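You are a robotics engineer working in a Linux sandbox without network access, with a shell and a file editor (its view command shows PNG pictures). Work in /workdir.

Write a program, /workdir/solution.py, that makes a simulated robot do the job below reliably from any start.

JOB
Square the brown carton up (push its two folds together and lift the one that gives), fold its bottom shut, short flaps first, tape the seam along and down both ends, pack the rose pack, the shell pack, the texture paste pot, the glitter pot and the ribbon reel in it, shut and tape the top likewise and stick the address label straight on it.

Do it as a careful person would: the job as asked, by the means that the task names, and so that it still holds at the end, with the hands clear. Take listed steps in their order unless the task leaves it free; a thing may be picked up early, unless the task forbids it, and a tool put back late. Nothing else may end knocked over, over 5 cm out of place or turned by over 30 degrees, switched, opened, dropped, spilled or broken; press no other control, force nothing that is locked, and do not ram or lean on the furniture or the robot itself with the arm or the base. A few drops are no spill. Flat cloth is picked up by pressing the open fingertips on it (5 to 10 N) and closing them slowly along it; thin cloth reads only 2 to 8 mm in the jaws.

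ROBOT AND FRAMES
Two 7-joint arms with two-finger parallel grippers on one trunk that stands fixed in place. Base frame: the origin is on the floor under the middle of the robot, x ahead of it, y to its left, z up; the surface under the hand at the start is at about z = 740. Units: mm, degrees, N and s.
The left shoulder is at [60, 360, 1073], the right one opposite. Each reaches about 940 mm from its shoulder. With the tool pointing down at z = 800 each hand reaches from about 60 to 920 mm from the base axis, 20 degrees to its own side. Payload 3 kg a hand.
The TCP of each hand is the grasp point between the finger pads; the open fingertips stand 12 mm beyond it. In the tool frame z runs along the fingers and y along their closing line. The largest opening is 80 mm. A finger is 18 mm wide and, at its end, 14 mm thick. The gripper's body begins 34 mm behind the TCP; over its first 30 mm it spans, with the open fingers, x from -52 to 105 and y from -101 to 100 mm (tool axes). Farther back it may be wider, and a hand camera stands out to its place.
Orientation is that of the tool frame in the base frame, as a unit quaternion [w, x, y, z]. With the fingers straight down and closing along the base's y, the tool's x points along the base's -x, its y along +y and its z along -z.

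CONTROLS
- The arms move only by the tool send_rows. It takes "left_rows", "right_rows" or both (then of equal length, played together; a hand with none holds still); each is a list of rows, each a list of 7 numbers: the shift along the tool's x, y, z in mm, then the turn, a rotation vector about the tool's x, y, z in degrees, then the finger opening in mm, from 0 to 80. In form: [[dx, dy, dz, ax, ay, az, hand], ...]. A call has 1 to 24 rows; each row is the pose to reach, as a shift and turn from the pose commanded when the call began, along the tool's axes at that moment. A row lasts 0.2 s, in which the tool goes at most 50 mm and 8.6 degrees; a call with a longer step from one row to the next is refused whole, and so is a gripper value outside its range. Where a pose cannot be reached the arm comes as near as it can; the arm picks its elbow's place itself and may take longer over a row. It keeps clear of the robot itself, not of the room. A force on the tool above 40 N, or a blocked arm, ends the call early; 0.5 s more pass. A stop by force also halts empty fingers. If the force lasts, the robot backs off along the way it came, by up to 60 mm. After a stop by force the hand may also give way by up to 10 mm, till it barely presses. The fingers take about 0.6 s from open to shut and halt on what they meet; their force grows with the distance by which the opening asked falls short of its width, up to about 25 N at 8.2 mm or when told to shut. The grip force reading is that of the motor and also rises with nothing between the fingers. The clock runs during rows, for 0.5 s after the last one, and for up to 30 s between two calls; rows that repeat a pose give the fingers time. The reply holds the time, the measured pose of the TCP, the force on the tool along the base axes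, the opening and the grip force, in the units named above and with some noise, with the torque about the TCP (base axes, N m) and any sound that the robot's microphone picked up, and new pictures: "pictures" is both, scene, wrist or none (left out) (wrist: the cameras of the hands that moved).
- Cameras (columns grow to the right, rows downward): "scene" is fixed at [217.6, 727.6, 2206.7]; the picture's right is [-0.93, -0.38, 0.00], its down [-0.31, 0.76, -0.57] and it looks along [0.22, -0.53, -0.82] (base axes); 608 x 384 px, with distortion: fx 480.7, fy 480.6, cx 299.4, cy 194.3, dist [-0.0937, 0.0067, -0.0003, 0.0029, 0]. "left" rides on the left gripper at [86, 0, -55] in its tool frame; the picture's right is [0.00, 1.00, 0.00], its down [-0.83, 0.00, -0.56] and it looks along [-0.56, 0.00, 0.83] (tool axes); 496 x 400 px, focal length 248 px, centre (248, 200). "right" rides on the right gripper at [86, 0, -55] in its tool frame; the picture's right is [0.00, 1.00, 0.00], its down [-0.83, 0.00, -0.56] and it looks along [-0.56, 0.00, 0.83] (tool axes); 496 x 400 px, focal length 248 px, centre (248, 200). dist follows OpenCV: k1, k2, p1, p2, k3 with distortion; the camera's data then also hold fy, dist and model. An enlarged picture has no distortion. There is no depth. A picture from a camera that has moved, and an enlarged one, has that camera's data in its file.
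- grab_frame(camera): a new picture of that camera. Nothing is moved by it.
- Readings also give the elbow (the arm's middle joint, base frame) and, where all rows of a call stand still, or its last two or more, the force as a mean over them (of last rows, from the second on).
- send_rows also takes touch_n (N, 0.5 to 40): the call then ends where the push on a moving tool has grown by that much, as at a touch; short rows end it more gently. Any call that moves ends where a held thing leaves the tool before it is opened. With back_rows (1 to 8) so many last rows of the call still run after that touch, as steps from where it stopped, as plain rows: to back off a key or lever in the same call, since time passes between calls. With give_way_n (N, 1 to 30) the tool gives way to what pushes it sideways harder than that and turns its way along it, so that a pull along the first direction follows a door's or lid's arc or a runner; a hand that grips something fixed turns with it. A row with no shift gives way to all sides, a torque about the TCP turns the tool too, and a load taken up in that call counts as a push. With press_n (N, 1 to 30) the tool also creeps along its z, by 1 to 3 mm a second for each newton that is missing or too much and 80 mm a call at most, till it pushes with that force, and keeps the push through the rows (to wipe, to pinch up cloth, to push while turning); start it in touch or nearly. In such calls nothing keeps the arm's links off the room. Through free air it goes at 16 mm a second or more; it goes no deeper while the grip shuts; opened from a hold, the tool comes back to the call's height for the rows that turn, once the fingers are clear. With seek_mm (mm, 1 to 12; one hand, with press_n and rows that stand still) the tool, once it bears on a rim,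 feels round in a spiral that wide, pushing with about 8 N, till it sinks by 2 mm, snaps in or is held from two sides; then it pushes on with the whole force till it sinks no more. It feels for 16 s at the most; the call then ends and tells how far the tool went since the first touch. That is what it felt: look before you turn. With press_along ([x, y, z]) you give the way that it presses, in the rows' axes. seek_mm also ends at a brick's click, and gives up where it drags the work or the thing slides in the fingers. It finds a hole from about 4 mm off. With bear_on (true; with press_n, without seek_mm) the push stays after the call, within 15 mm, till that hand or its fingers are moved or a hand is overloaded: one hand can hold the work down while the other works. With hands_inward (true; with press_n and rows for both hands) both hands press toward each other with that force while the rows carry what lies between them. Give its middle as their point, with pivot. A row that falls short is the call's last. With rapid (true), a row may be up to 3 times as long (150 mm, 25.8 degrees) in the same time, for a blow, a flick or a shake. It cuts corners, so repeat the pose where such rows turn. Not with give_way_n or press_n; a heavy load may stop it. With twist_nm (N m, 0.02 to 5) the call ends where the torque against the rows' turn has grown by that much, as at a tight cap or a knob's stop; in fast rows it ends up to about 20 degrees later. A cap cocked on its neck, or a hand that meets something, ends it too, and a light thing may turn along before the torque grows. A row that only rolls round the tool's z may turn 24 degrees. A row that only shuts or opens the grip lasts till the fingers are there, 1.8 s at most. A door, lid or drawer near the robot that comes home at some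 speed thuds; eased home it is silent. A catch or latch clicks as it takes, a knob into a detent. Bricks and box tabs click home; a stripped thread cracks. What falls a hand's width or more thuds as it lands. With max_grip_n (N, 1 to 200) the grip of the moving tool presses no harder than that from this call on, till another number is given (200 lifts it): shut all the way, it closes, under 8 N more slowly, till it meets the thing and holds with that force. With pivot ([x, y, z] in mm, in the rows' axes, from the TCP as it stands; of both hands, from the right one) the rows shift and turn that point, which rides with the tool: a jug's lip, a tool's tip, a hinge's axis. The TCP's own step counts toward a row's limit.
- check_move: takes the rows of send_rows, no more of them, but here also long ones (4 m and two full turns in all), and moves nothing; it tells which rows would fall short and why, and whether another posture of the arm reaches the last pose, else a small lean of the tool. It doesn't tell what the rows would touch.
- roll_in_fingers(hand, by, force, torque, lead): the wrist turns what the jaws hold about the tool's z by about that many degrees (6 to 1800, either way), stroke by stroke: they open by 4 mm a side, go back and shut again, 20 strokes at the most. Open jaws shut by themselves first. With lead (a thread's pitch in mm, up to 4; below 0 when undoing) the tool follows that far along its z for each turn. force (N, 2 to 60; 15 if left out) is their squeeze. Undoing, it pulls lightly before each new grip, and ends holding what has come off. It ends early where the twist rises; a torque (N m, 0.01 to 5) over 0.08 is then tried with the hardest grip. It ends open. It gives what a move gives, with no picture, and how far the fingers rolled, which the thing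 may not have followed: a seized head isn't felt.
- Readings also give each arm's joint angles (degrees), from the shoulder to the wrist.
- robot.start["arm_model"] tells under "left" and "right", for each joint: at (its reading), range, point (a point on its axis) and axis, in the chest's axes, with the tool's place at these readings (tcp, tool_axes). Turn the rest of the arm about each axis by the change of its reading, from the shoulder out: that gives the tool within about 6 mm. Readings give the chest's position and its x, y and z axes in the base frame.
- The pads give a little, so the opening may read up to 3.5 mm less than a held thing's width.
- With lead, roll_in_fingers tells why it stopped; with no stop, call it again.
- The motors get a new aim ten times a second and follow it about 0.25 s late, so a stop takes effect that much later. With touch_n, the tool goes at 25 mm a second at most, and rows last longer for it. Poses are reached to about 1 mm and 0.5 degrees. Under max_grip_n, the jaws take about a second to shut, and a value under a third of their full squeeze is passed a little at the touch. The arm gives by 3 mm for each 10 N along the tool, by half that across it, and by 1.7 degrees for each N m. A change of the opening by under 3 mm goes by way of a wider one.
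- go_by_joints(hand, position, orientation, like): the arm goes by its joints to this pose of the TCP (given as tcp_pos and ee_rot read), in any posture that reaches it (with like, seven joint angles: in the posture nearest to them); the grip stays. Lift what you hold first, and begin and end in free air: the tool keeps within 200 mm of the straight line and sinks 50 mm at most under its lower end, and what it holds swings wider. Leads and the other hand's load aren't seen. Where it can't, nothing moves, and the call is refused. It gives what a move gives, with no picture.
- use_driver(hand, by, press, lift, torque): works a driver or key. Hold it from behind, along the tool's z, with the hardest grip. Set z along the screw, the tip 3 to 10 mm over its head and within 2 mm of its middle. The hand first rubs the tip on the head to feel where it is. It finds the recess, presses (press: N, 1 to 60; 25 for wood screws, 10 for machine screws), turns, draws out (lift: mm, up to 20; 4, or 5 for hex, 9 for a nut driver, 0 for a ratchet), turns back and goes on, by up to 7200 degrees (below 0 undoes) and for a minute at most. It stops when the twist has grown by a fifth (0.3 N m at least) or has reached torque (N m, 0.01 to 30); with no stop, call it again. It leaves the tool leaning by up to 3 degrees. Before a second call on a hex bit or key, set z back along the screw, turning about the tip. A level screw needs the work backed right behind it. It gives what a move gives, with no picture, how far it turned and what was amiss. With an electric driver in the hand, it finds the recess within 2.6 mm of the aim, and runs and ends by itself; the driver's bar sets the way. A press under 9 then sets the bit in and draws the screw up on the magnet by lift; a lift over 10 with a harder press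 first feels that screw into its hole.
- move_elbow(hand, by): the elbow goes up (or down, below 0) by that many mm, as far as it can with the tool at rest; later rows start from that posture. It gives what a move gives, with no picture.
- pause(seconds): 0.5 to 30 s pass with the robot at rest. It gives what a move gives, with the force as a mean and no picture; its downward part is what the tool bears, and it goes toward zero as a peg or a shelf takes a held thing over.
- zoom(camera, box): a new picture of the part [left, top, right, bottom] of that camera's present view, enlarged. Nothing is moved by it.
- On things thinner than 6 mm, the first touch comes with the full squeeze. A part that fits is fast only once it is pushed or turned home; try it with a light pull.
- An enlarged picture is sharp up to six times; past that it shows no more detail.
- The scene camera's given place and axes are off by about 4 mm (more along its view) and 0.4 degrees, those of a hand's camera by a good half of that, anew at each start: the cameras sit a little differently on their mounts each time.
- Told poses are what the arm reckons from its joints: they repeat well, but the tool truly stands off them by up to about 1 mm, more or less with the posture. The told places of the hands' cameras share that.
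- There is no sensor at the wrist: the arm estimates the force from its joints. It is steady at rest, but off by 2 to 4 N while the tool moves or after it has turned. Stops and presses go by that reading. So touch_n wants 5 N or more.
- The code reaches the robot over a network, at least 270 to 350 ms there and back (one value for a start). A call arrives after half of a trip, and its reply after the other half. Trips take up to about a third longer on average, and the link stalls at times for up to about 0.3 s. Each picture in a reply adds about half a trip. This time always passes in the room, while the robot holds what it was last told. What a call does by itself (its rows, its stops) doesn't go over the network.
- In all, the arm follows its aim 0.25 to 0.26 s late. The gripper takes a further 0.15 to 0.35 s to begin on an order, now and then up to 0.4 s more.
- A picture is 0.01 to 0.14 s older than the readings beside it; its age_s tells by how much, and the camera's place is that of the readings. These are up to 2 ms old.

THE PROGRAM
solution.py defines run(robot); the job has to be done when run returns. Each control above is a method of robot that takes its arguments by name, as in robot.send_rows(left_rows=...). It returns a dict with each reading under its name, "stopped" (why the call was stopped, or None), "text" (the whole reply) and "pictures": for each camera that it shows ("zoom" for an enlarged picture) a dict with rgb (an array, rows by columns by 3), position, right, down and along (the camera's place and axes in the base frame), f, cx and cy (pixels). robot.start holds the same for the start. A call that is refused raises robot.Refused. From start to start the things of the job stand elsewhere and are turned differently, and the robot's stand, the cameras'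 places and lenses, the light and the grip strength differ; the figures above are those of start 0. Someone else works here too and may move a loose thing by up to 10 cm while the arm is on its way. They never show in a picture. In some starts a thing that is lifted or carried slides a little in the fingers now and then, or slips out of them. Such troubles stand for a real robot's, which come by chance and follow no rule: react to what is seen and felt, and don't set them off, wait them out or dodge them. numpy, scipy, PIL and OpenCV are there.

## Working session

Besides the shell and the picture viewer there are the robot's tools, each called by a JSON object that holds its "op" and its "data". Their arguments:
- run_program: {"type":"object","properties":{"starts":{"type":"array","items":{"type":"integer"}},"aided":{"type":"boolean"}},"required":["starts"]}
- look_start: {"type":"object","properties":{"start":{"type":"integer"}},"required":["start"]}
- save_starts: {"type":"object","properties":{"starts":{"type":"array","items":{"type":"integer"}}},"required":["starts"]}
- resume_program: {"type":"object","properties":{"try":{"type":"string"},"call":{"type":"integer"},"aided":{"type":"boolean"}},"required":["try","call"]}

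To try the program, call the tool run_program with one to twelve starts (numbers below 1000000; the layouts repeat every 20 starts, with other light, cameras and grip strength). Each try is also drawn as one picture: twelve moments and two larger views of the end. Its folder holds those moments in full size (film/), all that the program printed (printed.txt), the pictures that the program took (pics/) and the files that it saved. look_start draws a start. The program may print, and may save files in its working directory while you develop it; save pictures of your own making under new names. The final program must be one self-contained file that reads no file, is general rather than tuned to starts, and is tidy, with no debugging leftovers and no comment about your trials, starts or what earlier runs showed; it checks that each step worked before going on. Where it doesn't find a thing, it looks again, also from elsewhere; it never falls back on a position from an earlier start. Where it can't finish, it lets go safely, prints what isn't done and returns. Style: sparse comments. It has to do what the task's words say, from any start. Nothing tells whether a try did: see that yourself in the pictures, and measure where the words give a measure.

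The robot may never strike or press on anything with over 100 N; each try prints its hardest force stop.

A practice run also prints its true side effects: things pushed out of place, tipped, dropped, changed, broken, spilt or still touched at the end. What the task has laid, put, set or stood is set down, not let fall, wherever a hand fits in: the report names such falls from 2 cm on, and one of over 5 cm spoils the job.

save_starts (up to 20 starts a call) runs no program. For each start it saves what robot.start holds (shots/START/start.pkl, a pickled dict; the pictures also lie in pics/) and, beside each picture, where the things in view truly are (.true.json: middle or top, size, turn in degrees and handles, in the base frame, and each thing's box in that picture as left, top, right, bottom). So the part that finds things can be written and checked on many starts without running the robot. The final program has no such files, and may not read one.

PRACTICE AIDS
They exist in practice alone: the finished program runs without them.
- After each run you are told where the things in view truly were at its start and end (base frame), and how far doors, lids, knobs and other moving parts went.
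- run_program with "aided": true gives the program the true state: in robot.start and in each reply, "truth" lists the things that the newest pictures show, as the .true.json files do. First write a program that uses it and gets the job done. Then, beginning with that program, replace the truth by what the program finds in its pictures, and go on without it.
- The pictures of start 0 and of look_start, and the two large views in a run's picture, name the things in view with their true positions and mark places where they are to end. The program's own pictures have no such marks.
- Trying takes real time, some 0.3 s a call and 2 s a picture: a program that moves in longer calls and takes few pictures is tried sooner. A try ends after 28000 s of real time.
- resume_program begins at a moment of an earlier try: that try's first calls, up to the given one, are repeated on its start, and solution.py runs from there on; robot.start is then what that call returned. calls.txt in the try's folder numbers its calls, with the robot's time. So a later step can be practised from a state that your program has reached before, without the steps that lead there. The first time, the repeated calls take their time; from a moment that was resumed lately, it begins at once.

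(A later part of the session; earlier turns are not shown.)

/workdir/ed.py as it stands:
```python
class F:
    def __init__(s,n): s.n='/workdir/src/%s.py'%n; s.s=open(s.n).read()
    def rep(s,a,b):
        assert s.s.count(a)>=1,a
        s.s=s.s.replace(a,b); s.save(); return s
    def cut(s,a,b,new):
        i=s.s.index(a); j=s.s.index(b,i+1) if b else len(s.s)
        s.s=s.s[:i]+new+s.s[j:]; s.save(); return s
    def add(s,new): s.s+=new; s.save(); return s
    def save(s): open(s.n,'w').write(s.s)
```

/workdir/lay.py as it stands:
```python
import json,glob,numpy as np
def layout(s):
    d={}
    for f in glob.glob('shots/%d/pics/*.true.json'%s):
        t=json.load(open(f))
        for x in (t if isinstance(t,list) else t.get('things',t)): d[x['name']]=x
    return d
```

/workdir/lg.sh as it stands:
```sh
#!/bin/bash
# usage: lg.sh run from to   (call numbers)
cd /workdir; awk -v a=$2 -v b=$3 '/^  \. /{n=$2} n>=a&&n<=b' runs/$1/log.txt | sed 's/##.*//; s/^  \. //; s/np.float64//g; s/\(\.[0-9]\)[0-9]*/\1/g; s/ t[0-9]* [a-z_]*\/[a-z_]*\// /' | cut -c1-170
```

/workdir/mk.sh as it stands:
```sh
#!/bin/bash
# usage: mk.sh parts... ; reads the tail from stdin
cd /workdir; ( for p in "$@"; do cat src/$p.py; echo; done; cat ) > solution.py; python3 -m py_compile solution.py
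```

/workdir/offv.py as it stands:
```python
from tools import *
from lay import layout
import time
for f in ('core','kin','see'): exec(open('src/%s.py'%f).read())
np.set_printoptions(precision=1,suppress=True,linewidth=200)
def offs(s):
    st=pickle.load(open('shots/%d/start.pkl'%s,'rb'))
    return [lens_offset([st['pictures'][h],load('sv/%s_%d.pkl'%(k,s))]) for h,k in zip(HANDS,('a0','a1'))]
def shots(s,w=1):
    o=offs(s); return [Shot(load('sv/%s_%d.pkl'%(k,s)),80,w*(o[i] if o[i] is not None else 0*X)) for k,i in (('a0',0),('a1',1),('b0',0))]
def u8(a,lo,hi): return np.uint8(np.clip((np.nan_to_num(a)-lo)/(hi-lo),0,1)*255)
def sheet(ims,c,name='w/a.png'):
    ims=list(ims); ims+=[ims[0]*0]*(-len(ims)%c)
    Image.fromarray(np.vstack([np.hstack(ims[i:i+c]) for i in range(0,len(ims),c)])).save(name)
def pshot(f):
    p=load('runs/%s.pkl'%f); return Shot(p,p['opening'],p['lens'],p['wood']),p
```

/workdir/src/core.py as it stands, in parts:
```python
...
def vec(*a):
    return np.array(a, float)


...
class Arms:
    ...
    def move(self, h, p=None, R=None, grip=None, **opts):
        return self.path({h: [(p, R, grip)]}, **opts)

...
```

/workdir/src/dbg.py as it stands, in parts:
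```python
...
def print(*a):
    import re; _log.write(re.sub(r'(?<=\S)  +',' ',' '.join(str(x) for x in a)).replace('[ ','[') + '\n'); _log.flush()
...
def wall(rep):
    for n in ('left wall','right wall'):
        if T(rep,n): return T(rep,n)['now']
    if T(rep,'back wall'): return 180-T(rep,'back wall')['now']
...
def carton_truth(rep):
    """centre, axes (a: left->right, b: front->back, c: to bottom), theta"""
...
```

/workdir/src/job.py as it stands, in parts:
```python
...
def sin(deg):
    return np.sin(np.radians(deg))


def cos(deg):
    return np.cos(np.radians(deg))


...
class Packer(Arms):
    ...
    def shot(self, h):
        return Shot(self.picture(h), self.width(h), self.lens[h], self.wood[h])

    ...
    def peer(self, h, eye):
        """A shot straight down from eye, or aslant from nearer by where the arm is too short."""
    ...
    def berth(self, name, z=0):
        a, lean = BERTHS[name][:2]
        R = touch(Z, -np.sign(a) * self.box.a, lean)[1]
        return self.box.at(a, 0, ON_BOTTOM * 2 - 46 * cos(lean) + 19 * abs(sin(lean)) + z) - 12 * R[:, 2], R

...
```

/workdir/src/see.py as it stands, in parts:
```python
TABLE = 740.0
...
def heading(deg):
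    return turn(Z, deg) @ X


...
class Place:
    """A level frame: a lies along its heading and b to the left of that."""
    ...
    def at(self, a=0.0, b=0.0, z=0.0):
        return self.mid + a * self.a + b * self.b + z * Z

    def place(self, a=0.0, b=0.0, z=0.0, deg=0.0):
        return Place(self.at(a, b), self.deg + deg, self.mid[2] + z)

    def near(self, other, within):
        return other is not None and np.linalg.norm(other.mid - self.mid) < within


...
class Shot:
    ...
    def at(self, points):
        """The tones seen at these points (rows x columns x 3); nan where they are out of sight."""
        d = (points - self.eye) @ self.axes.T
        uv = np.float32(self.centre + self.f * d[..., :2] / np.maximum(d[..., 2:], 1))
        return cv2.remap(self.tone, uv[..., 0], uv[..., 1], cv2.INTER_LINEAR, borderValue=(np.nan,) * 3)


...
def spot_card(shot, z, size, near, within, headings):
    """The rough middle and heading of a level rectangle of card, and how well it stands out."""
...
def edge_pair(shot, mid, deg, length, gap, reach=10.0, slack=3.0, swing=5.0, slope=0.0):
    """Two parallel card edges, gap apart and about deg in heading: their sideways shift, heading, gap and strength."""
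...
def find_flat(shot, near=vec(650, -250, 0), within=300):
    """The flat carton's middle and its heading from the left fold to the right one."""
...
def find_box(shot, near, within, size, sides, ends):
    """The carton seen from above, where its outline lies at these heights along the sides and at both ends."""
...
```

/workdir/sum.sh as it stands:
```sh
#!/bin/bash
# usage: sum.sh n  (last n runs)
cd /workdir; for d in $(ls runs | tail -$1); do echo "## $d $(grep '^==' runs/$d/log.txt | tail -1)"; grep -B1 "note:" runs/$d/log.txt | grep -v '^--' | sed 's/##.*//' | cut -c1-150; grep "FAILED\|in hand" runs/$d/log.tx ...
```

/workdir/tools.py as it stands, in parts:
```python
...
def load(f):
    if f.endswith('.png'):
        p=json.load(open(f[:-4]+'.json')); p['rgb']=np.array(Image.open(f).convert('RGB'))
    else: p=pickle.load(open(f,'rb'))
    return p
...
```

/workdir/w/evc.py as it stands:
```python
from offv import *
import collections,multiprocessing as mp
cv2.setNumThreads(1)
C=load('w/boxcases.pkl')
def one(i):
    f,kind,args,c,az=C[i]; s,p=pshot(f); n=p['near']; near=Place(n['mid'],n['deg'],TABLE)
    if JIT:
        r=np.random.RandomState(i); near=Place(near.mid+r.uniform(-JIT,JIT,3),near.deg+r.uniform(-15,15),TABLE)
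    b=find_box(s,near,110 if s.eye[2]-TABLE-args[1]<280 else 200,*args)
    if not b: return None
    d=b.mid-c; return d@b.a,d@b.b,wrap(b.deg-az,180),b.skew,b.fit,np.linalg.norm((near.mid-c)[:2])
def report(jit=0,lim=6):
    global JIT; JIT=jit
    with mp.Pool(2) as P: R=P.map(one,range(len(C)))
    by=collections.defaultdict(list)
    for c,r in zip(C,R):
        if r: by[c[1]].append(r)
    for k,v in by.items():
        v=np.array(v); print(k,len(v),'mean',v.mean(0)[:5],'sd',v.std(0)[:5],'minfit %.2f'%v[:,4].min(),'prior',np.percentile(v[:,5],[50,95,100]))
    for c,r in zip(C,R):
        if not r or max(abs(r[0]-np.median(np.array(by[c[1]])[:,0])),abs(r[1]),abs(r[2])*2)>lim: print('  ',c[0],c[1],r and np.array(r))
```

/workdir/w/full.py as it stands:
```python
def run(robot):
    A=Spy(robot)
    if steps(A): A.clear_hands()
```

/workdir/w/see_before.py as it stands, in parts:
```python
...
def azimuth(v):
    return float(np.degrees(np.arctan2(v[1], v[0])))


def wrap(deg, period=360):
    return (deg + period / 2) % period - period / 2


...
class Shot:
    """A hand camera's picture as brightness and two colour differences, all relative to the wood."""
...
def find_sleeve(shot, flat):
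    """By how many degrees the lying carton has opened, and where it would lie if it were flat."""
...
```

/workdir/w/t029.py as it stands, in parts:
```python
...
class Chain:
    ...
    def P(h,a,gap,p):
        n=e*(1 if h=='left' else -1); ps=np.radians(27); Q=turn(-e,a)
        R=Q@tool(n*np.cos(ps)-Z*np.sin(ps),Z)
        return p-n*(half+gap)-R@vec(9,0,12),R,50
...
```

```bash
cd /workdir && sed -i 's/return d@b.a,d@b.b,wrap(b.deg-az,180),b.skew,b.fit,/return d@b.a,d@b.b,wrap(b.deg-az,180),min(b.parts[0]),b.fit,/' w/evc.py && (cat w/evc.py; echo "import offv; np.set_printoptions(precision=2); offv.HW=0.3; report(70)
s,p=pshot('053_start1/p18'); t,q=pshot('062_start110/p20'); sheet([np.asarray(p['rgb']),np.asarray(q['rgb'])],2)") | python3 - 2>&1 | tail -50
```

```text
open0 88 mean [-0.24 -0.07  0.01  1.1   1.13] sd [1.88 0.73 0.23 0.07 0.05] minfit 1.00 prior [50.54 75.75 86.28]
open1 43 mean [0.07 0.37 0.02 1.09 1.06] sd [0.87 0.97 0.23 0.07 0.05] minfit 0.94 prior [52.79 78.95 84.46]
open2 43 mean [0.36 0.26 0.07 1.1  1.  ] sd [0.78 0.94 0.18 0.07 0.04] minfit 0.89 prior [52.52 86.44 93.47]
shutH 41 mean [0.39 0.43 0.19 0.75 0.78] sd [0.92 0.64 0.24 0.04 0.04] minfit 0.69 prior [54.58 83.72 89.68]
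side 21 mean [-0.6  -3.24  0.39  0.96  0.96] sd [0.66 1.5  0.34 0.05 0.04] minfit 0.90 prior [57.89 74.05 77.61]
shut 76 mean [-0.07  0.45  0.05  0.78  0.86] sd [0.68 0.69 0.27 0.05 0.04] minfit 0.75 prior [50.89 79.23 89.02]
spread 156 mean [ 0.19 -1.26 -0.17  0.75  0.93] sd [ 2.56 15.5   2.49  0.15  0.11] minfit 0.51 prior [59.72 81.72 95.76]
   053_start1/p18 open0 [-15.86  -0.7    0.29   1.14   1.02  48.34]
   062_start110/p20 spread [  4.27 -68.26   0.15   0.64   0.83  28.97]
   062_start110/p25 spread [  4.62 -68.41   0.09   0.63   0.82  64.45]
   062_start110/p35 spread [  4.83 -67.8    0.38   0.63   0.82  66.86]
   062_start110/p40 spread [  4.66 -66.92   0.1    0.62   0.82  27.97]
   062_start110/p51 spread [  4.9  -67.75   0.08   0.61   0.82  31.47]
   067_start201/p14 spread [ -4.59   7.99 -15.66   0.13   0.57  60.07]
   067_start201/p15 spread [ -7.75  11.78 -13.65   0.21   0.6   29.79]
   067_start201/p20 spread [  7.61 -65.7    0.92   0.17   0.59  59.28]
   074_start212/p30 spread [ 2.36 -3.33 -6.13  0.34  0.57 35.64]
   074_start212/p33 spread [ 4.26 -6.66 -7.63  0.3   0.55 81.35]
   079_start214/p41 spread [10.78 72.94  9.76  0.27  0.51 63.49]
   079_start217/p30 spread [-12.17  -0.14 -13.37   0.23   0.56  77.95]
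   079_start217/p31 spread [ 2.2   5.8  -6.23  0.33  0.75 69.79]
   079_start217/p33 spread [-0.19 66.87 -0.2   0.22  0.66 51.26]
   079_start217/p34 spread [ 5.5  11.83 10.71  0.28  0.64 39.36]
```

View /workdir/w/a.png

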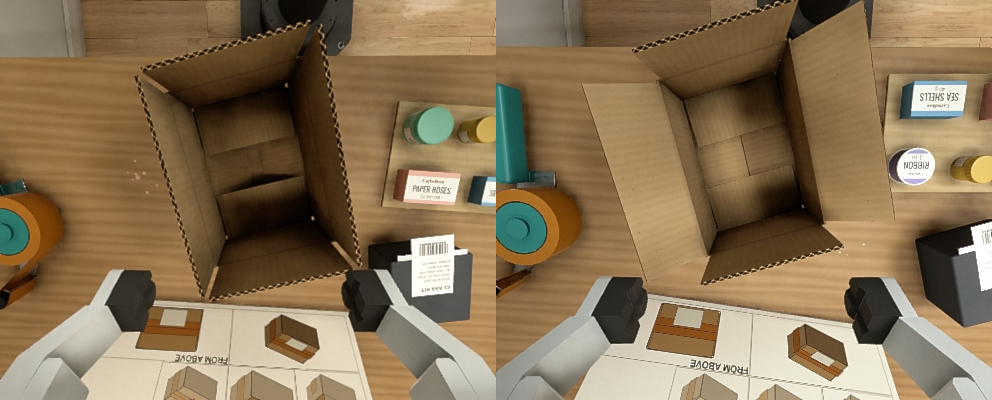

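```bash
cd /workdir && python3 - <<'E'
from ed import F
F('see').rep('HW *','0.3 *').cut("def find_box","def find_sleeve",'''def find_box(shot, near, within, size, sides, ends):
    """The carton seen from above, where its outline lies at these heights along the sides and at both ends."""
    def fitted(mid, deg, swing, handicap):
        shift, lean, one = edge_pair(shot, mid, deg, size[0] - 30, size[1], 16, size[2], swing)
        mid = vec(*(mid + shift * heading(deg + 90))[:2], TABLE + np.mean(ends))
        shift, deg, other = edge_pair(shot, mid, lean - 90, 122, size[0], 22, 1.5, 9, ends[1] - ends[0])
        box = Place(mid + shift * heading(lean), lean, TABLE)
        box.skew, box.fit = deg + 90 - lean, np.mean(one + other) * (min(one) > 0.45) - handicap
        return box

    above = shot.eye[2] - TABLE
    outline = size[0] * (above - sides) / (above - np.mean(ends)), size[1]
    _, mid, deg = spot_card(shot, TABLE + sides, outline, near.mid, within, near.deg + np.arange(-45, 46, 3))
    box = max(fitted(near.at(z=sides), near.deg, 5, 0), fitted(mid, deg, 15, 0.025), key=lambda box: box.fit)
    return box if box.fit > 0.62 else None


''').rep("deg + lean, gap + d, (one[k], other[k])","deg + lean, (one[k], other[k])").rep("heading, gap and strength","heading and strengths").rep("shift, lean, _, _ = edge_pair","shift, lean, _ = edge_pair").rep("shift, deg, _, _ = edge_pair","shift, deg, _ = edge_pair").rep("if box and box.fit > 1.4:","if box:")
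E
sed -i 's/min(b.parts\[0\])/b.skew/' w/evc.py; (cat w/evc.py; echo "np.set_printoptions(precision=2); report(70); report()") | python3 - 2>&1 | tail -50
python3 - <<'E'
from offv import *
import offv,glob
offv.sin=sin=lambda d:np.sin(np.radians(d)); offv.cos=cos=lambda d:np.cos(np.radians(d))
fs=[]
for f in sorted(glob.glob('runs/07[49]_*/p0[5-9].pkl')+glob.glob('runs/068_*/p0[5-9].pkl')):
    p=load(f)
    if 'square' in p['by'] or '074_start211' in f and p['step']=='stand' or '074' in f and p['step']=='slide' and 'p05' in f: fs.append(f[5:-4])
for f in fs:
    s,p=pshot(f); n=p['near']; near=Place(n['mid'],n['deg'],TABLE); t0=time.time()
    if '079' not in f and p['step']!='slide': near=near.place(72)
    th=[x['now'] for x in p['truth'] if x['name'].endswith('back wall')]
    if p['step']=='slide': near=find_flat(s)
    out=[]
    for deg in (3, 13, 23, 33, 45, 60, 90):
        length, top = 202 + 140 * cos(deg), 7 + 140 * sin(deg)
        box=find_box(s,near.place(70*cos(deg)-71),150,(length,243,4),top,(top if deg==90 else 7,top))
        if box: out.append('%d:%s'%(deg,'%.2f/%.0f'%(box.fit,box.place(-length/2).mid[1])))
    fw=[x['centre'][1]+102 for x in p['truth'] if x['name'] in('brown carton','brown carton front top flap','brown carton front bottom flap')]
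    print(f[4:],round(180-th[0]),np.mean(fw).round() if fw else '',' '.join(out),'%.1f'%(time.time()-t0))
E
```

```text
open0 88 mean [-0.24 -0.07  0.01 -1.33  1.1 ] sd [1.88 0.73 0.23 3.97 0.05] minfit 0.97 prior [50.54 75.75 86.28]
open1 43 mean [ 0.07  0.37  0.02 -0.64  1.04] sd [0.87 0.97 0.23 2.58 0.05] minfit 0.92 prior [52.79 78.95 84.46]
open2 43 mean [ 0.36  0.26  0.07 -0.53  0.98] sd [0.78 0.94 0.18 2.74 0.04] minfit 0.87 prior [52.52 86.44 93.47]
shutH 41 mean [ 0.39  0.43  0.19 -0.46  0.75] sd [0.92 0.64 0.24 2.23 0.04] minfit 0.67 prior [54.58 83.72 89.68]
side 21 mean [-0.6  -3.24  0.39  0.12  0.94] sd [0.66 1.5  0.34 0.46 0.04] minfit 0.88 prior [57.89 74.05 77.61]
shut 76 mean [-0.07  0.45  0.05 -0.31  0.83] sd [0.68 0.69 0.27 2.22 0.04] minfit 0.73 prior [50.89 79.23 89.02]
spread 153 mean [ 0.22 -2.01  0.11  2.31  0.92] sd [ 1.96 12.15  0.31  0.74  0.07] minfit 0.73 prior [60.07 81.94 95.76]
   053_start1/p18 open0 [-15.86  -0.7    0.29  -0.5    0.99  48.34]
   062_start110/p20 spread [  4.27 -68.26   0.15   2.5    0.81  28.97]
   062_start110/p25 spread [  4.62 -68.41   0.09   3.     0.8   64.45]
   062_start110/p35 spread [  4.83 -67.8    0.38   3.     0.8   66.86]
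   062_start110/p40 spread [  4.66 -66.92   0.1    2.5    0.79  27.97]
   062_start110/p51 spread [  4.9  -67.75   0.08   3.     0.8   31.47]
   079_start214/p41 spread None
   079_start217/p33 spread None
   079_start217/p34 spread None
open0 88 mean [-0.23 -0.08  0.01 -1.31  1.12] sd [1.91 0.73 0.22 3.96 0.05] minfit 1.00 prior [ 1.35  9.31 18.35]
open1 43 mean [ 0.1   0.38  0.03 -0.62  1.06] sd [0.9  0.96 0.21 2.54 0.05] minfit 0.95 prior [6.75 9.13 9.64]
open2 43 mean [ 0.32  0.26  0.02 -0.52  1.  ] sd [0.81 0.97 0.22 2.67 0.04] minfit 0.89 prior [3.36 4.98 5.06]
shutH 41 mean [ 0.31  0.37  0.22 -0.6   0.77] sd [0.86 0.55 0.28 2.27 0.04] minfit 0.69 prior [3.16 8.73 9.58]
side 21 mean [-0.67 -3.2   0.45  0.07  0.97] sd [0.67 1.49 0.21 0.44 0.04] minfit 0.90 prior [1.35 1.99 2.97]
shut 76 mean [-0.05  0.43  0.09 -0.34  0.86] sd [0.67 0.69 0.29 2.24 0.04] minfit 0.76 prior [ 1.72 11.43 13.38]
spread 156 mean [0.18 0.2  0.17 2.22 0.95] sd [1.89 1.05 0.35 0.69 0.07] minfit 0.75 prior [ 1.68 33.51 73.67]
   053_start1/p18 open0 [-16.18  -0.91   0.04   0.     1.01  18.35]
start203/p07 86 -219.0 90:0.73/-227 3.1
start204/p06 86  90:0.87/-100 2.5
start205/p07 87 -99.0 90:0.88/-108 2.5
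start207/p06 87 -80.0 90:0.89/-89 2.7
start208/p06 87 -110.0 90:0.81/-118 2.8
start211/p05 2 -111.0 3:0.82/-110 3.0
start211/p06 36 -72.0 33:0.70/-72 45:0.66/-75 2.5
start211/p07 36 -72.0 33:0.71/-72 2.4
start211/p08 36 -72.0 33:0.71/-71 45:0.64/-76 2.7
start211/p09 23 -45.0 13:0.65/-48 23:0.72/-46 33:0.71/-48 2.8
start212/p05 2 -104.0  2.8
start212/p07 86  90:0.80/-105 2.6
start213/p05 2 -86.0  4.2
start213/p06 87  90:0.91/-82 3.7Traceback (most recent call last):
  File "<stdin>", line 19, in <module>
IndexError: list index out of range
```

```bash
cd /workdir && python3 - <<'E'
from ed import F
F('see').rep("box.fit > 0.62","box.fit > 0.57").cut('def find_sleeve','def find_gun','''def find_sleeve(shot, near):
    """By how many degrees the lying carton has opened, and where it would lie if it were flat."""
    found = []
    for deg in (3, 13, 23, 33, 45, 60, 90):
        top, shrunk = 7 + 140 * sin(deg), 140 - 140 * cos(deg)
        box = find_box(shot, near.place(-shrunk / 2), 130, (342 - shrunk, 243, 4), top, (top if deg == 90 else 7, top))
        if box:
            found.append((box.fit, deg, box.place(shrunk / 2)))
    return max(found)[1:] if found else (0, find_flat(shot, near.mid, 130))


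''')
F('job').cut("            found = find_sleeve(","        raise Stuck",'''            opened, flat = find_sleeve(self.peer('right', self.box.at(-70, 0, height)), self.box)
            last, self.box = self.box, flat or self.box
            if last.near(flat, 35):
                return opened
''').rep("self.box.place(-71)","self.box.place(-70)").rep('''            if box:
                moved, self.box = np.linalg.norm(box.mid - self.box.mid), box
                if moved < 35:
                    return box
''','''            last, self.box = self.box, box or self.box
            if last.near(box, 35):
                return box
''')
E
(sed '/^def cases/,$d' w/evb.py; cat <<'E'
import multiprocessing as mp
cv2.setNumThreads(1)
old={}; exec(open('src/core.py').read(),old); exec(open('w/see_before.py').read(),old)
def one(f):
    p=load(f)
    if 'see_flat' not in p.get('by',[]) or not p['truth'] or wall(p) is None: return None
    s=Shot(p,p['opening'],p['lens'],p['wood']); c,R,th=carton_truth(p); out=[]
    for ff in (old['find_flat'],find_flat):
        b=ff(s,p['near']['mid'],130)
        out+=[(b.mid-c)@b.a,(b.mid-c)@b.b,wrap(b.deg-azimuth(R[:,0]))] if b else [np.nan]*3
    return f,out
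fs=[f for f in sorted(glob.glob('runs/0[5-7]*/p0[0-9].pkl'))]
with mp.Pool(2) as P: R=[r for r in P.map(one,fs) if r]
v=np.array([r[1] for r in R]); print(len(v),np.nanmedian(v,0),np.nanstd(v,0))
for f,o in R:
    if not np.all(np.abs(o)<3.5): print(f,np.array(o))
E
) | python3 -
```

```text
79 [3.  0.4 0.3 2.  0.3 0.3] [1.3 1.4 0.5 1.3 1.4 0.9]
runs/050_start1/p04.pkl [ 3.9 -1.5  0.5  2.4 -1.5  0.5]
runs/050_start1/p05.pkl [4.1 1.6 0.2 1.1 1.1 1.7]
runs/050_start1/p06.pkl [ 3.8 -4.5  0.4  2.4 -1.5  0.4]
runs/053_start1/p04.pkl [ 3.9 -1.5  0.5  2.4 -1.5  0.5]
runs/053_start2/p05.pkl [nan nan nan nan nan nan]
runs/053_start2/p06.pkl [nan nan nan nan nan nan]
runs/061_start115/p04.pkl [3.8 1.8 1.2 2.3 3.3 0.2]
runs/061_start115/p05.pkl [ 3.9 -0.7  0.3  2.9 -0.2 -0.7]
runs/061_start115/p06.pkl [ 4.3 -2.4  0.5  2.8 -1.   2. ]
runs/062_start106/p06.pkl [ 3.9 -0.6  0.3  2.4  0.9  0.3]
runs/062_start115/p04.pkl [4.2 1.8 1.2 2.7 3.8 0.2]
runs/062_start115/p05.pkl [ 4.6 -0.4  0.4  4.6  0.1  0.4]
runs/062_start115/p06.pkl [ 3.9 -1.7  0.6  2.9 -1.8  1.6]
runs/068_start205/p04.pkl [ 4.5 -0.4  0.4  2.9 -3.   1.4]
runs/068_start205/p05.pkl [ 5.5 -0.8  0.4  2.  -2.8  1.9]
runs/068_start205/p06.pkl [ 5.   0.7  0.3  3.  -0.9  1.3]
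runs/068_start209/p04.pkl [2.4 3.8 0.3 1.9 3.8 0.8]
runs/068_start209/p06.pkl [ 1.   4.2  0.  -0.9  2.7  1. ]
runs/074_start211/p05.pkl [5.  0.6 0.4 2.  0.6 1.9]
runs/074_start212/p04.pkl [ 3.8  0.2  0.6  3.2 -1.8  0.6]
runs/074_start212/p06.pkl [ 3.8 -0.   0.1  2.8  0.  -0.4]
runs/074_start213/p05.pkl [ 3.6  2.5 -0.2  3.6  2.5 -0.2]
runs/074_start228/p05.pkl [ 3.6  1.1 -0.1  2.6  1.1 -0.1]
runs/074_start229/p04.pkl [ 4.7 -0.8  0.4  3.2 -0.3  1.4]
runs/074_start229/p05.pkl [ 5.3 -0.4  0.6  3.8 -2.   1.6]
runs/074_start229/p06.pkl [5.2 0.3 0.4 3.8 0.3 1.9]
runs/079_start214/p06.pkl [ 3.6 -0.3  0.3  2.6 -0.8  1.3]
runs/079_start216/p04.pkl [ 3.8  0.4 -0.2  2.3  0.9 -1.7]
runs/079_start217/p04.pkl [4.7 0.1 0.2 3.2 0.  1.2]
runs/079_start217/p05.pkl [ 4.5  2.2  0.5  4.1  0.3 -0. ]
runs/079_start217/p06.pkl [ 4.4  0.5 -0.2  4.4  0.5 -0.2]
```

```bash
cd /workdir && python3 - <<'E'
from ed import F
F('job').rep("self.move(h, *self.berth(name, -8), touch_n=13)","self.move(h, *self.berth(name, -8), touch_n=13 if name.endswith('pot') else 24)")
E
./mk.sh core kin see job dbg spy < w/full.py; python3 - $(ls runs | tail -12) < tails.py 2>&1 | tail -12
```

```text
074_start228: tape1 near 64mm(1.09) tape1 far 62mm(1.00) tape2 near 100mm(0.93) tape2 far 100mm(0.96)
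074_start229: tape1 near 63mm(1.12) tape1 far 62mm(1.03) tape2 near 100mm(1.07) tape2 far 100mm(1.05) label [-3.5 33.8] -1.3 deg
Traceback (most recent call last):
  File "<stdin>", line 17, in <module>
IndexError: list index out of range
```

{"op": "run_program", "data": {"starts": [235,237,219,222,224], "aided": true}}

```text
start 235: the program ran to its end; ended at 564 s after 229 calls; force stops 0; side effects: none; picture: runs/080_start235/film.png
truly, at the start (base frame, mm): rose pack middle [358.0, 129.0, 761.0], turned -74.0 degrees; brown carton inside top [563.0, -240.0, 813.0], turned 174.0 degrees; shell pack middle [392.0, 14.0, 759.0], turned -74.0 degrees; texture paste pot middle [439.0, 173.0, 766.0], turned -74.0 degrees; glitter pot middle [462.0, 97.0, 765.0], turned -74.0 degrees; ribbon reel middle [484.0, 20.0, 759.0], turned -74.0 degrees; address label middle [643.0, 65.0, 815.0], turned -110.0 degrees; order board middle [418.0, 84.0, 743.0], turned -74.0 degrees; brown carton back top flap middle [410.0, -355.0, 751.0], turned to 0.0 degrees (shut 90.0, open 0.0); label feeder middle [679.0, 52.0, 777.0], turned -110.0 degrees; brown carton front top flap middle [549.0, -371.0, 742.0], turned to 0.0 degrees (shut 90.0, open 0.0); brown carton left top flap middle [579.0, -370.0, 748.0], turned to 0.0 degrees (shut 90.0, open 0.0); brown carton back wall middle [419.0, -270.0, 751.0], turned to 178.0 degrees (shut 90.0, open 0.0); brown carton right top flap middle [380.0, -348.0, 744.0], turned to -0.0 degrees (shut 90.0, open 0.0); brown carton left wall middle [588.0, -288.0, 748.0], turned to 2.0 degrees (shut 90.0, open 0.0); brown carton back bottom flap middle [429.0, -184.0, 751.0], turned to 0.0 degrees (shut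 90.0, open 0.0)
truly, at the end (base frame, mm): brown carton middle [555.0, -312.0, 861.0], turned 11.0 degrees; rose pack middle [358.0, 129.0, 761.0], turned -74.0 degrees; brown carton inside top [541.0, -242.0, 906.0], turned 11.0 degrees; shell pack middle [392.0, 14.0, 759.0], turned -74.0 degrees; texture paste pot middle [439.0, 173.0, 766.0], turned -74.0 degrees; glitter pot middle [462.0, 97.0, 765.0], turned -74.0 degrees; ribbon reel middle [484.0, 20.0, 759.0], turned -74.0 degrees; address label middle [643.0, 65.0, 815.0], turned -110.0 degrees; brown carton left bottom flap middle [479.0, -255.0, 908.0], turned to 90.0 degrees (shut 90.0, open 0.0); brown carton front bottom flap middle [548.0, -277.0, 912.0], turned to 90.3 degrees (shut 90.0, open 0.0); brown carton left wall middle [444.0, -261.0, 861.0], turned to 87.5 degrees (shut 90.0, open 0.0); teal tape gun middle [505.0, -637.0, 769.0], turned 6.0 degrees; brown carton back bottom flap middle [539.0, -205.0, 912.0], turned to 90.3 degrees (shut 90.0, open 0.0); brown carton front top flap middle [555.0, -312.0, 775.0], turned to 0.9 degrees (shut 90.0, open 0.0); brown carton left top flap middle [444.0, -261.0, 779.0], turned to 0.1 degrees (shut 90.0, open 0.0)
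truly, parts that move: brown carton back top flap turns from 90 (shut) to 0 (open) degrees: 0 at the start, -0.6 to 2.5 on the way, 1.7 at the end; brown carton front top flap turns from 90 (shut) to 0 (open) degrees: 0 at the start, 0 to 2.6 on the way, 0.9 at the end; brown carton left top flap turns from 90 (shut) to 0 (open) degrees: 0 at the start, 0 to 0.2 on the way, 0.1 at the end; brown carton back wall turns from 90 (shut) to 0 (open) degrees: 178 at the start, 45 to 178 on the way, 92.5 at the end; brown carton right top flap turns from 90 (shut) to 0 (open) degrees: -0 at the start, -0 to -0 on the way, -0 at the end; brown carton left wall turns from 90 (shut) to 0 (open) degrees: 2 at the start, 2 to 135.1 on the way, 87.5 at the end; brown carton back bottom flap turns from 90 (shut) to 0 (open) degrees: 0 at the start, -1.5 to 90.3 on the way, 90.3 at the end; brown carton left bottom flap turns from 90 (shut) to 0 (open) degrees: 0 at the start, 0 to 114.6 on the way, 90 at the end

start 237: the program ran to its end; ended at 1051 s after 431 calls; force stops 0; side effects: rose pack was let fall 3 cm into its place; picture: runs/080_start237/film.png
truly, at the start (base frame, mm): brown carton middle [601.0, -227.0, 742.0], turned -76.0 degrees; rose pack middle [469.0, 167.0, 761.0], turned -90.0 degrees; brown carton inside top [557.0, -238.0, 813.0], turned -76.0 degrees; shell pack middle [468.0, 47.0, 759.0], turned -90.0 degrees; texture paste pot middle [560.0, 186.0, 766.0], turned -90.0 degrees; glitter pot middle [559.0, 106.0, 765.0], turned -90.0 degrees; ribbon reel middle [558.0, 26.0, 759.0], turned -90.0 degrees; address label middle [692.0, 57.0, 815.0], turned -108.0 degrees; brown carton left bottom flap middle [513.0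, -218.0, 748.0], turned to 0.0 degrees (shut 90.0, open 0.0); brown carton front bottom flap middle [517.0, -248.0, 742.0], turned to 0.0 degrees (shut 90.0, open 0.0); order board middle [514.0, 107.0, 743.0], turned -90.0 degrees; brown carton back bottom flap middle [550.0, -384.0, 751.0], turned to 0.0 degrees (shut 90.0, open 0.0); brown carton left wall middle [593.0, -198.0, 748.0], turned to 2.0 degrees (shut 90.0, open 0.0); brown carton back wall middle [634.0, -363.0, 751.0], turned to 178.0 degrees (shut 90.0, open 0.0); label feeder middle [728.0, 45.0, 777.0], turned -108.0 degrees; brown carton left top flap middle [673.0, -178.0, 748.0], turned to 0.0 degrees (shut 90.0, open 0.0)
truly, at the end (base frame, mm): brown carton middle [565.0, -280.0, 792.0], turned -164.0 degrees; address label middle [534.0, -181.0, 845.0], turned -74.0 degrees; brown carton right top flap middle [479.0, -228.0, 839.0], turned to 89.8 degrees (shut 90.0, open 0.0); teal tape gun middle [602.0, -555.0, 769.0], turned 7.0 degrees; brown carton front top flap middle [556.0, -245.0, 843.0], turned to 90.2 degrees (shut 90.0, open 0.0); brown carton right wall middle [445.0, -239.0, 792.0], turned to 87.6 degrees (shut 90.0, open 0.0)
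truly, parts that move: brown carton left bottom flap turns from 90 (shut) to 0 (open) degrees: 0 at the start, 0 to 113.8 on the way, 89.7 at the end; brown carton front bottom flap turns from 90 (shut) to 0 (open) degrees: 0 at the start, -0.1 to 90.4 on the way, 90 at the end; brown carton back bottom flap turns from 90 (shut) to 0 (open) degrees: 0 at the start, -1.7 to 90.3 on the way, 90 at the end; brown carton left wall turns from 90 (shut) to 0 (open) degrees: 2 at the start, 2 to 135 on the way, 87.6 at the end; brown carton back wall turns from 90 (shut) to 0 (open) degrees: 178 at the start, 45 to 178 on the way, 92.4 at the end; brown carton left top flap turns from 90 (shut) to 0 (open) degrees: 0 at the start, -3 to 110.5 on the way, 89.8 at the end; brown carton back top flap turns from 90 (shut) to 0 (open) degrees: 0 at the start, -98.3 to 90.3 on the way, 90.2 at the end; brown carton front top flap turns from 90 (shut) to 0 (open) degrees: 0 at the start, -97.2 to 90.3 on the way, 90.2 at the end

start 219: the program ran to its end; ended at 603 s after 240 calls; force stops 0; side effects: rose pack was let fall 3 cm into its place; picture: runs/080_start219/film.png
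truly, at the start (base frame, mm): brown carton middle [503.0, -135.0, 742.0], turned -112.0 degrees; rose pack middle [496.0, 225.0, 761.0], turned 105.0 degrees; brown carton inside top [462.0, -118.0, 813.0], turned -112.0 degrees; shell pack middle [465.0, 341.0, 759.0], turned 105.0 degrees; texture paste pot middle [414.0, 183.0, 766.0], turned 105.0 degrees; glitter pot middle [393.0, 260.0, 765.0], turned 105.0 degrees; ribbon reel middle [373.0, 338.0, 759.0], turned 105.0 degrees; address label middle [597.0, 108.0, 815.0], turned -88.0 degrees; brown carton left top flap middle [591.0, -138.0, 748.0], turned to 0.0 degrees (shut 90.0, open 0.0); brown carton front top flap middle [583.0, -168.0, 742.0], turned to 0.0 degrees (shut 90.0, open 0.0); brown carton left wall middle [514.0, -107.0, 748.0], turned to 2.0 degrees (shut 90.0, open 0.0); brown carton back top flap middle [529.0, -297.0, 751.0], turned to 0.0 degrees (shut 90.0, open 0.0); brown carton back wall middle [450.0, -264.0, 751.0], turned to 178.0 degrees (shut 90.0, open 0.0); order board middle [437.0, 272.0, 743.0], turned 105.0 degrees; brown carton left bottom flap middle [438.0, -75.0, 748.0], turned to 0.0 degrees (shut 90.0, open 0.0); brown carton front bottom flap middle [423.0, -102.0, 742.0], turned to 0.0 degrees (shut 90.0, open 0.0)
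truly, at the end (base frame, mm): glitter pot middle [393.0, 260.0, 765.0], turned 105.0 degrees; ribbon reel middle [373.0, 338.0, 759.0], turned 105.0 degrees; address label middle [597.0, 108.0, 815.0], turned -88.0 degrees; order board middle [437.0, 272.0, 743.0], turned 105.0 degrees; label feeder middle [635.0, 110.0, 777.0], turned -88.0 degrees; brown carton back top flap middle [527.0, -127.0, 866.0], turned to -50.0 degrees (shut 90.0, open 0.0); brown carton back wall middle [533.0, -153.0, 792.0], turned to 92.3 degrees (shut 90.0, open 0.0)
truly, parts that move: brown carton left top flap turns from 90 (shut) to 0 (open) degrees: 0 at the start, 0 to 0 on the way, 0 at the end; brown carton front top flap turns from 90 (shut) to 0 (open) degrees: 0 at the start, -97.9 to 3.6 on the way, -50.1 at the end; brown carton left wall turns from 90 (shut) to 0 (open) degrees: 2 at the start, 2 to 135 on the way, 87.7 at the end; brown carton back top flap turns from 90 (shut) to 0 (open) degrees: 0 at the start, -97.6 to 2.7 on the way, -50 at the end; brown carton back wall turns from 90 (shut) to 0 (open) degrees: 178 at the start, 45 to 178 on the way, 92.3 at the end; brown carton left bottom flap turns from 90 (shut) to 0 (open) degrees: 0 at the start, 0 to 113.8 on the way, 89.7 at the end; brown carton front bottom flap turns from 90 (shut) to 0 (open) degrees: 0 at the start, -1 to 90.3 on the way, 90.1 at the end; brown carton back bottom flap turns from 90 (shut) to 0 (open) degrees: 0 at the start, -1.5 to 90.3 on the way, 90 at the end

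start 222: the program ran to its end; ended at 1036 s after 435 calls; force stops 0; side effects: shell pack was let fall 3 cm into its place; picture: runs/080_start222/film.png
truly, at the start (base frame, mm): brown carton middle [667.0, -186.0, 742.0], turned -88.0 degrees; rose pack middle [526.0, 189.0, 761.0], turned -105.0 degrees; brown carton inside top [622.0, -188.0, 813.0], turned -88.0 degrees; shell pack middle [496.0, 73.0, 759.0], turned -105.0 degrees; texture paste pot middle [618.0, 186.0, 766.0], turned -105.0 degrees; glitter pot middle [598.0, 109.0, 765.0], turned -105.0 degrees; ribbon reel middle [578.0, 31.0, 759.0], turned -105.0 degrees; address label middle [735.0, 115.0, 815.0], turned -71.0 degrees; order board middle [555.0, 120.0, 743.0], turned -105.0 degrees; brown carton back bottom flap middle [586.0, -330.0, 751.0], turned to 0.0 degrees (shut 90.0, open 0.0); brown carton front bottom flap middle [581.0, -190.0, 742.0], turned to 0.0 degrees (shut 90.0, open 0.0); brown carton left bottom flap middle [583.0, -160.0, 748.0], turned to 0.0 degrees (shut 90.0, open 0.0); brown carton back wall middle [672.0, -326.0, 751.0], turned to 178.0 degrees (shut 90.0, open 0.0); brown carton left wall middle [666.0, -156.0, 748.0], turned to 2.0 degrees (shut 90.0, open 0.0); label feeder middle [771.0, 128.0, 777.0], turned -71.0 degrees; brown carton back top flap middle [759.0, -323.0, 751.0], turned to 0.0 degrees (shut 90.0, open 0.0)
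truly, at the end (base frame, mm): brown carton middle [558.0, -278.0, 792.0], turned -166.0 degrees; address label middle [530.0, -179.0, 846.0], turned -74.0 degrees; brown carton right top flap middle [473.0, -224.0, 839.0], turned to 89.9 degrees (shut 90.0, open 0.0); brown carton front top flap middle [550.0, -244.0, 843.0], turned to 90.2 degrees (shut 90.0, open 0.0); teal tape gun middle [630.0, -529.0, 769.0], turned 0.0 degrees; brown carton right wall middle [439.0, -234.0, 792.0], turned to 87.4 degrees (shut 90.0, open 0.0)
truly, parts that move: brown carton back bottom flap turns from 90 (shut) to 0 (open) degrees: 0 at the start, -1.5 to 90.3 on the way, 90 at the end; brown carton front bottom flap turns from 90 (shut) to 0 (open) degrees: 0 at the start, -0.5 to 90.3 on the way, 90 at the end; brown carton left bottom flap turns from 90 (shut) to 0 (open) degrees: 0 at the start, 0 to 114.2 on the way, 89.7 at the end; brown carton back wall turns from 90 (shut) to 0 (open) degrees: 178 at the start, 45 to 178 on the way, 92.6 at the end; brown carton left wall turns from 90 (shut) to 0 (open) degrees: 2 at the start, 2 to 135 on the way, 87.4 at the end; brown carton back top flap turns from 90 (shut) to 0 (open) degrees: 0 at the start, -98 to 90.3 on the way, 90.2 at the end; brown carton front top flap turns from 90 (shut) to 0 (open) degrees: 0 at the start, -97.6 to 90.3 on the way, 90.2 at the end; brown carton left top flap turns from 90 (shut) to 0 (open) degrees: 0 at the start, -0.5 to 110.5 on the way, 89.9 at the end

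start 224: the program ran to its end; ended at 958 s after 394 calls; force stops 0; side effects: none; picture: runs/080_start224/film.png
truly, at the start (base frame, mm): brown carton middle [600.0, -112.0, 742.0], turned -103.0 degrees; rose pack middle [568.0, 290.0, 761.0], turned -93.0 degrees; brown carton inside top [556.0, -101.0, 813.0], turned -103.0 degrees; shell pack middle [561.0, 170.0, 759.0], turned -93.0 degrees; texture paste pot middle [659.0, 305.0, 766.0], turned -93.0 degrees; glitter pot middle [654.0, 225.0, 765.0], turned -93.0 degrees; ribbon reel middle [650.0, 145.0, 759.0], turned -93.0 degrees; address label middle [785.0, 159.0, 815.0], turned -81.0 degrees; brown carton front top flap middle [684.0, -132.0, 742.0], turned to 0.0 degrees (shut 90.0, open 0.0); brown carton left top flap middle [687.0, -101.0, 748.0], turned to 0.0 degrees (shut 90.0, open 0.0); brown carton back top flap middle [651.0, -268.0, 751.0], turned to 0.0 degrees (shut 90.0, open 0.0); brown carton left wall middle [607.0, -82.0, 748.0], turned to 2.0 degrees (shut 90.0, open 0.0); brown carton back wall middle [567.0, -248.0, 751.0], turned to 178.0 degrees (shut 90.0, open 0.0); brown carton right top flap middle [641.0, -296.0, 744.0], turned to -0.0 degrees (shut 90.0, open 0.0); brown carton right wall middle [560.0, -277.0, 744.0], turned to 2.0 degrees (shut 90.0, open 0.0); brown carton left bottom flap middle [527.0, -63.0, 748.0], turned to 0.0 degrees (shut 90.0, open 0.0)
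truly, at the end (base frame, mm): brown carton middle [568.0, -259.0, 792.0], turned -167.0 degrees; address label middle [540.0, -158.0, 845.0], turned -77.0 degrees; brown carton right top flap middle [484.0, -204.0, 839.0], turned to 89.9 degrees (shut 90.0, open 0.0); brown carton front top flap middle [560.0, -225.0, 843.0], turned to 90.2 degrees (shut 90.0, open 0.0); order board middle [609.0, 228.0, 743.0], turned -93.0 degrees; brown carton right wall middle [450.0, -214.0, 792.0], turned to 87.7 degrees (shut 90.0, open 0.0)
truly, parts that move: brown carton front top flap turns from 90 (shut) to 0 (open) degrees: 0 at the start, -98.9 to 90.4 on the way, 90.2 at the end; brown carton left top flap turns from 90 (shut) to 0 (open) degrees: 0 at the start, -1.2 to 110.5 on the way, 89.9 at the end; brown carton back top flap turns from 90 (shut) to 0 (open) degrees: 0 at the start, -97 to 90.3 on the way, 90.2 at the end; brown carton left wall turns from 90 (shut) to 0 (open) degrees: 2 at the start, 2 to 135 on the way, 87.7 at the end; brown carton back wall turns from 90 (shut) to 0 (open) degrees: 178 at the start, 45 to 178 on the way, 92.3 at the end; brown carton right top flap turns from 90 (shut) to 0 (open) degrees: -0 at the start, -0 to 110 on the way, 89.9 at the end; brown carton right wall turns from 90 (shut) to 0 (open) degrees: 2 at the start, 2 to 135 on the way, 87.7 at the end; brown carton left bottom flap turns from 90 (shut) to 0 (open) degrees: 0 at the start, 0 to 113.2 on the way, 89.7 at the end
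```

```bash
cd /workdir; ./sum.sh 5 | grep -v "in hand"; ./lg.sh 080_start235 108 150 | cut -c1-110; grep -h "stow:12[0-9]*" runs/080_*/log.txt | awk 'NR%5==3' | sed 's/##.*//; s/.*| //' | paste - - - - -
```

```text
## 080_start219 == paste t=581.8
  . 103 t256 use_gun/roll_tape/roll:1033 | r [715 -190 1025] F[1 -1 -10] w21.9 
   note: the right upper arm leant on something, up to 6 N
  . 104 t259 use_gun/roll_tape/roll:1033 | r [691 -194 1074] F[8 1 -10] w22.3 heard: rip
   note: the right upper arm leant on something, up to 9 N
  . 237 t601 pack/take/feel:1186 | r [387 247 853] F[-2 0 2] w0.0 
   note: right hand out of reach, approached as far as the arm can: row 4 (row 4: the arm would meet the other arm; short by 9.0 mm and 6.0 degrees)
FAILED glitter Short('a pose is out of reach') pack:1239/take:1207/feel:1186/path:145/play:119
## 080_start222 == label t=1030.8
## 080_start224 == label t=952.6
## 080_start235 == fold1 t=250.6
  . 127 t307 use_gun/roll_tape/roll:1033 | r [296 -294 1022] F[5 -1 -1] w25.4 
   note: the right upper arm leant on something, up to 9 N
  . 128 t310 use_gun/roll_tape/roll:1033 | r [312 -291 979] F[-1 -2 -4] w25.3 
   note: the right upper arm leant on something, up to 8 N
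  . 168 t413 use_gun/roll_tape/roll:1033 | r [296 -291 1021] F[6 -1 -2] w25.1 
   note: the right upper arm leant on something, up to 9 N
  . 169 t417 use_gun/roll_tape/roll:1033 | r [311 -287 978] F[-2 -3 -4] w25.3 
   note: the right upper arm leant on something, up to 9 N
  . 209 t519 use_gun/roll_tape/roll:1033 | r [295 -291 1023] F[7 0 0] w23.2 
   note: the right upper arm leant on something, up to 9 N
  . 210 t523 use_gun/roll_tape/roll:1033 | r [310 -288 980] F[-6 -2 -4] w23.2 
   note: the right upper arm leant on something, up to 8 N
FAILED tape1 Stuck('the tape does not stick') tape:1002
## 080_start237 == label t=1045.6
108 take_gun:974 | r [467 -657 919] F[0 0 0] w80.0 
  p14 right tape/use_gun/take_gun
110 take_gun:978 | r [466 -658 824] F[0 0 0] w56.0 
111 take_gun:979 | r [465 -658 769] F[1 -1 0] w56.0 
112 take_gun:981 | r [471 -657 769] F[0 0 1] w25.0 
113 take_gun:982 | r [483 -656 769] F[0 -1 1] w25.0 
114 take_gun:983 | r [483 -656 769] F[0 -1 1] w21.9 
115 take_gun:986 | r [483 -656 1070] F[1 -1 -3] w21.9 
116 roll_tape:1036 | r [693 -258 1142] F[3 3 -3] w21.9 
117 roll_tape:1036 | r [714 -233 1138] F[3 3 -4] w21.9 
  p15 right tape/use_gun/roll_tape
    moved teal tape gun [501. -636. 769.] -> [731. -230. 1110.] 108.0 90 [956.0, 1264.0]
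    in hand ((-0.0), (-1.4)) (array([-28. , 17.5, 0. ]), 90) grip 40.9
119 roll:1033 | r [702 -215 1025] F[3 3 -4] w21.9 
120 roll:1033 | r [679 -221 1074] F[10 4 -4] w22.1 heard: rip
121 roll:1033 | r [579 -239 1099] F[2 1 -4] w21.9 
122 roll_tape:1058 | r [579 -238 1089] F[0 0 -1] w21.9 heard: rip
123 roll:1033 | r [541 -246 1088] F[1 0 8] w21.9 heard: rip
124 roll_tape:1063 | l [534 -188 936] F[-1 -1 -1] w60.0 
125 bear:153 | l [534 -189 928] F[-3 0 14] w60.0 
126 roll:1033 | r [325 -289 1053] F[-1 0 -4] w21.9 heard: rip, rip, rip
127 roll:1033 | r [296 -294 1022] F[5 -1 -1] w25.4 
   note: the right upper arm leant on something, up to 9 N
128 roll:1033 | r [312 -291 979] F[-1 -2 -4] w25.3 
   note: the right upper arm leant on something, up to 8 N
129 roll:1033 | r [350 -284 1153] F[1 -1 -4] w24.5 heard: snap
130 t316 tape/use_gun:1017 | l [526 -148 1058] F[-1 1 0] w60.0 
131 ready:171 | l [409 360 1116] F[2 0 0] w60.0 
132 t325 tape/use_gun:1019 | r [561 -421 1100] F[-1 -2 -5] w22.1 
133 ready:171 | r [478 -658 1062] F[-1 -3 -4] w22.1 
134 put_back:959 | r [480 -657 796] F[-2 -2 -1] w21.9 
135 put_back:960 | r [479 -658 772] F[0 0 -4] w21.9 
136 put_back:962 | r [480 -657 772] F[1 0 -1] w46.9 
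137 put_back:963 | r [478 -656 1019] F[0 -1 -2] w46.9 
138 rise:683 | r [478 -654 1060] F[0 0 0] w46.9 
139 ready:171 | r [602 -246 1068] F[2 1 0] w79.8 
  p16 right tape/see_box/see_box
     f0.8 true [544. -243. 861.] az 11 up 1.0 th 88 B ERR [0.4 -0.1] -0.1 skew -2.5
141 t345 <genexpr>/see_tape/ready:171 | r [373 -277 1044] F[0 0 0] w79.8 
  p17 right tape/<genexpr>/see_tape
143 rise:683 | r [373 -277 1060] F[1 1 -1] w79.8 
144 ready:171 | r [411 -520 1120] F[1 -1 0] w79.8 
145 t353 tape/ready:171 | l [472 -256 1048] F[0 -1 1] w60.0 
146 t355 tape:995 | l [474 -257 930] F[-1 -1 0] w60.0 
147 t358 tape/bear:153 | l [474 -258 928] F[0 0 16] w60.0 
148 ready:171 | r [466 -657 1039] F[1 0 0] w79.8 
149 take_gun:974 | r [465 -658 920] F[1 0 1] w79.8 
  p18 right tape/use_gun/take_gun
    moved teal tape gun [731. -230. 1110.] -> [505. -637. 769.] 5.0 0 [740.0, 798.0]
l [498 -236 817] F[-2 0 16] w48.5 	l [597 -214 816] F[0 0 16] w44.4 	l [598 -214 823] F[0 -2 3] w50.6 	r [499 -216 817] F[-4 0 13] w48.6 	l [602 -198 817] F[-1 2 16] w44.5 
l [602 -197 824] F[-1 -1 3] w50.8 	r [497 -218 824] F[-2 2 6] w36.7 	r [545 -206 814] F[-1 -2 21] w50.6 	l [512 -204 816] F[0 1 17] w48.5 	l [610 -183 816] F[-1 1 14] w44.7 
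l [612 -183 824] F[0 0 3] w50.9 	l [514 -202 823] F[-1 -2 4] w36.7 	l [555 -194 816] F[1 3 17] w50.5 	l [500 -221 817] F[-1 -1 15] w48.7 	r [606 -195 814] F[-3 0 19] w44.5 
l [609 -195 824] F[2 0 4] w50.7 	r [506 -218 823] F[1 -2 6] w36.7 	r [550 -207 814] F[-3 -1 22] w50.4 		
```

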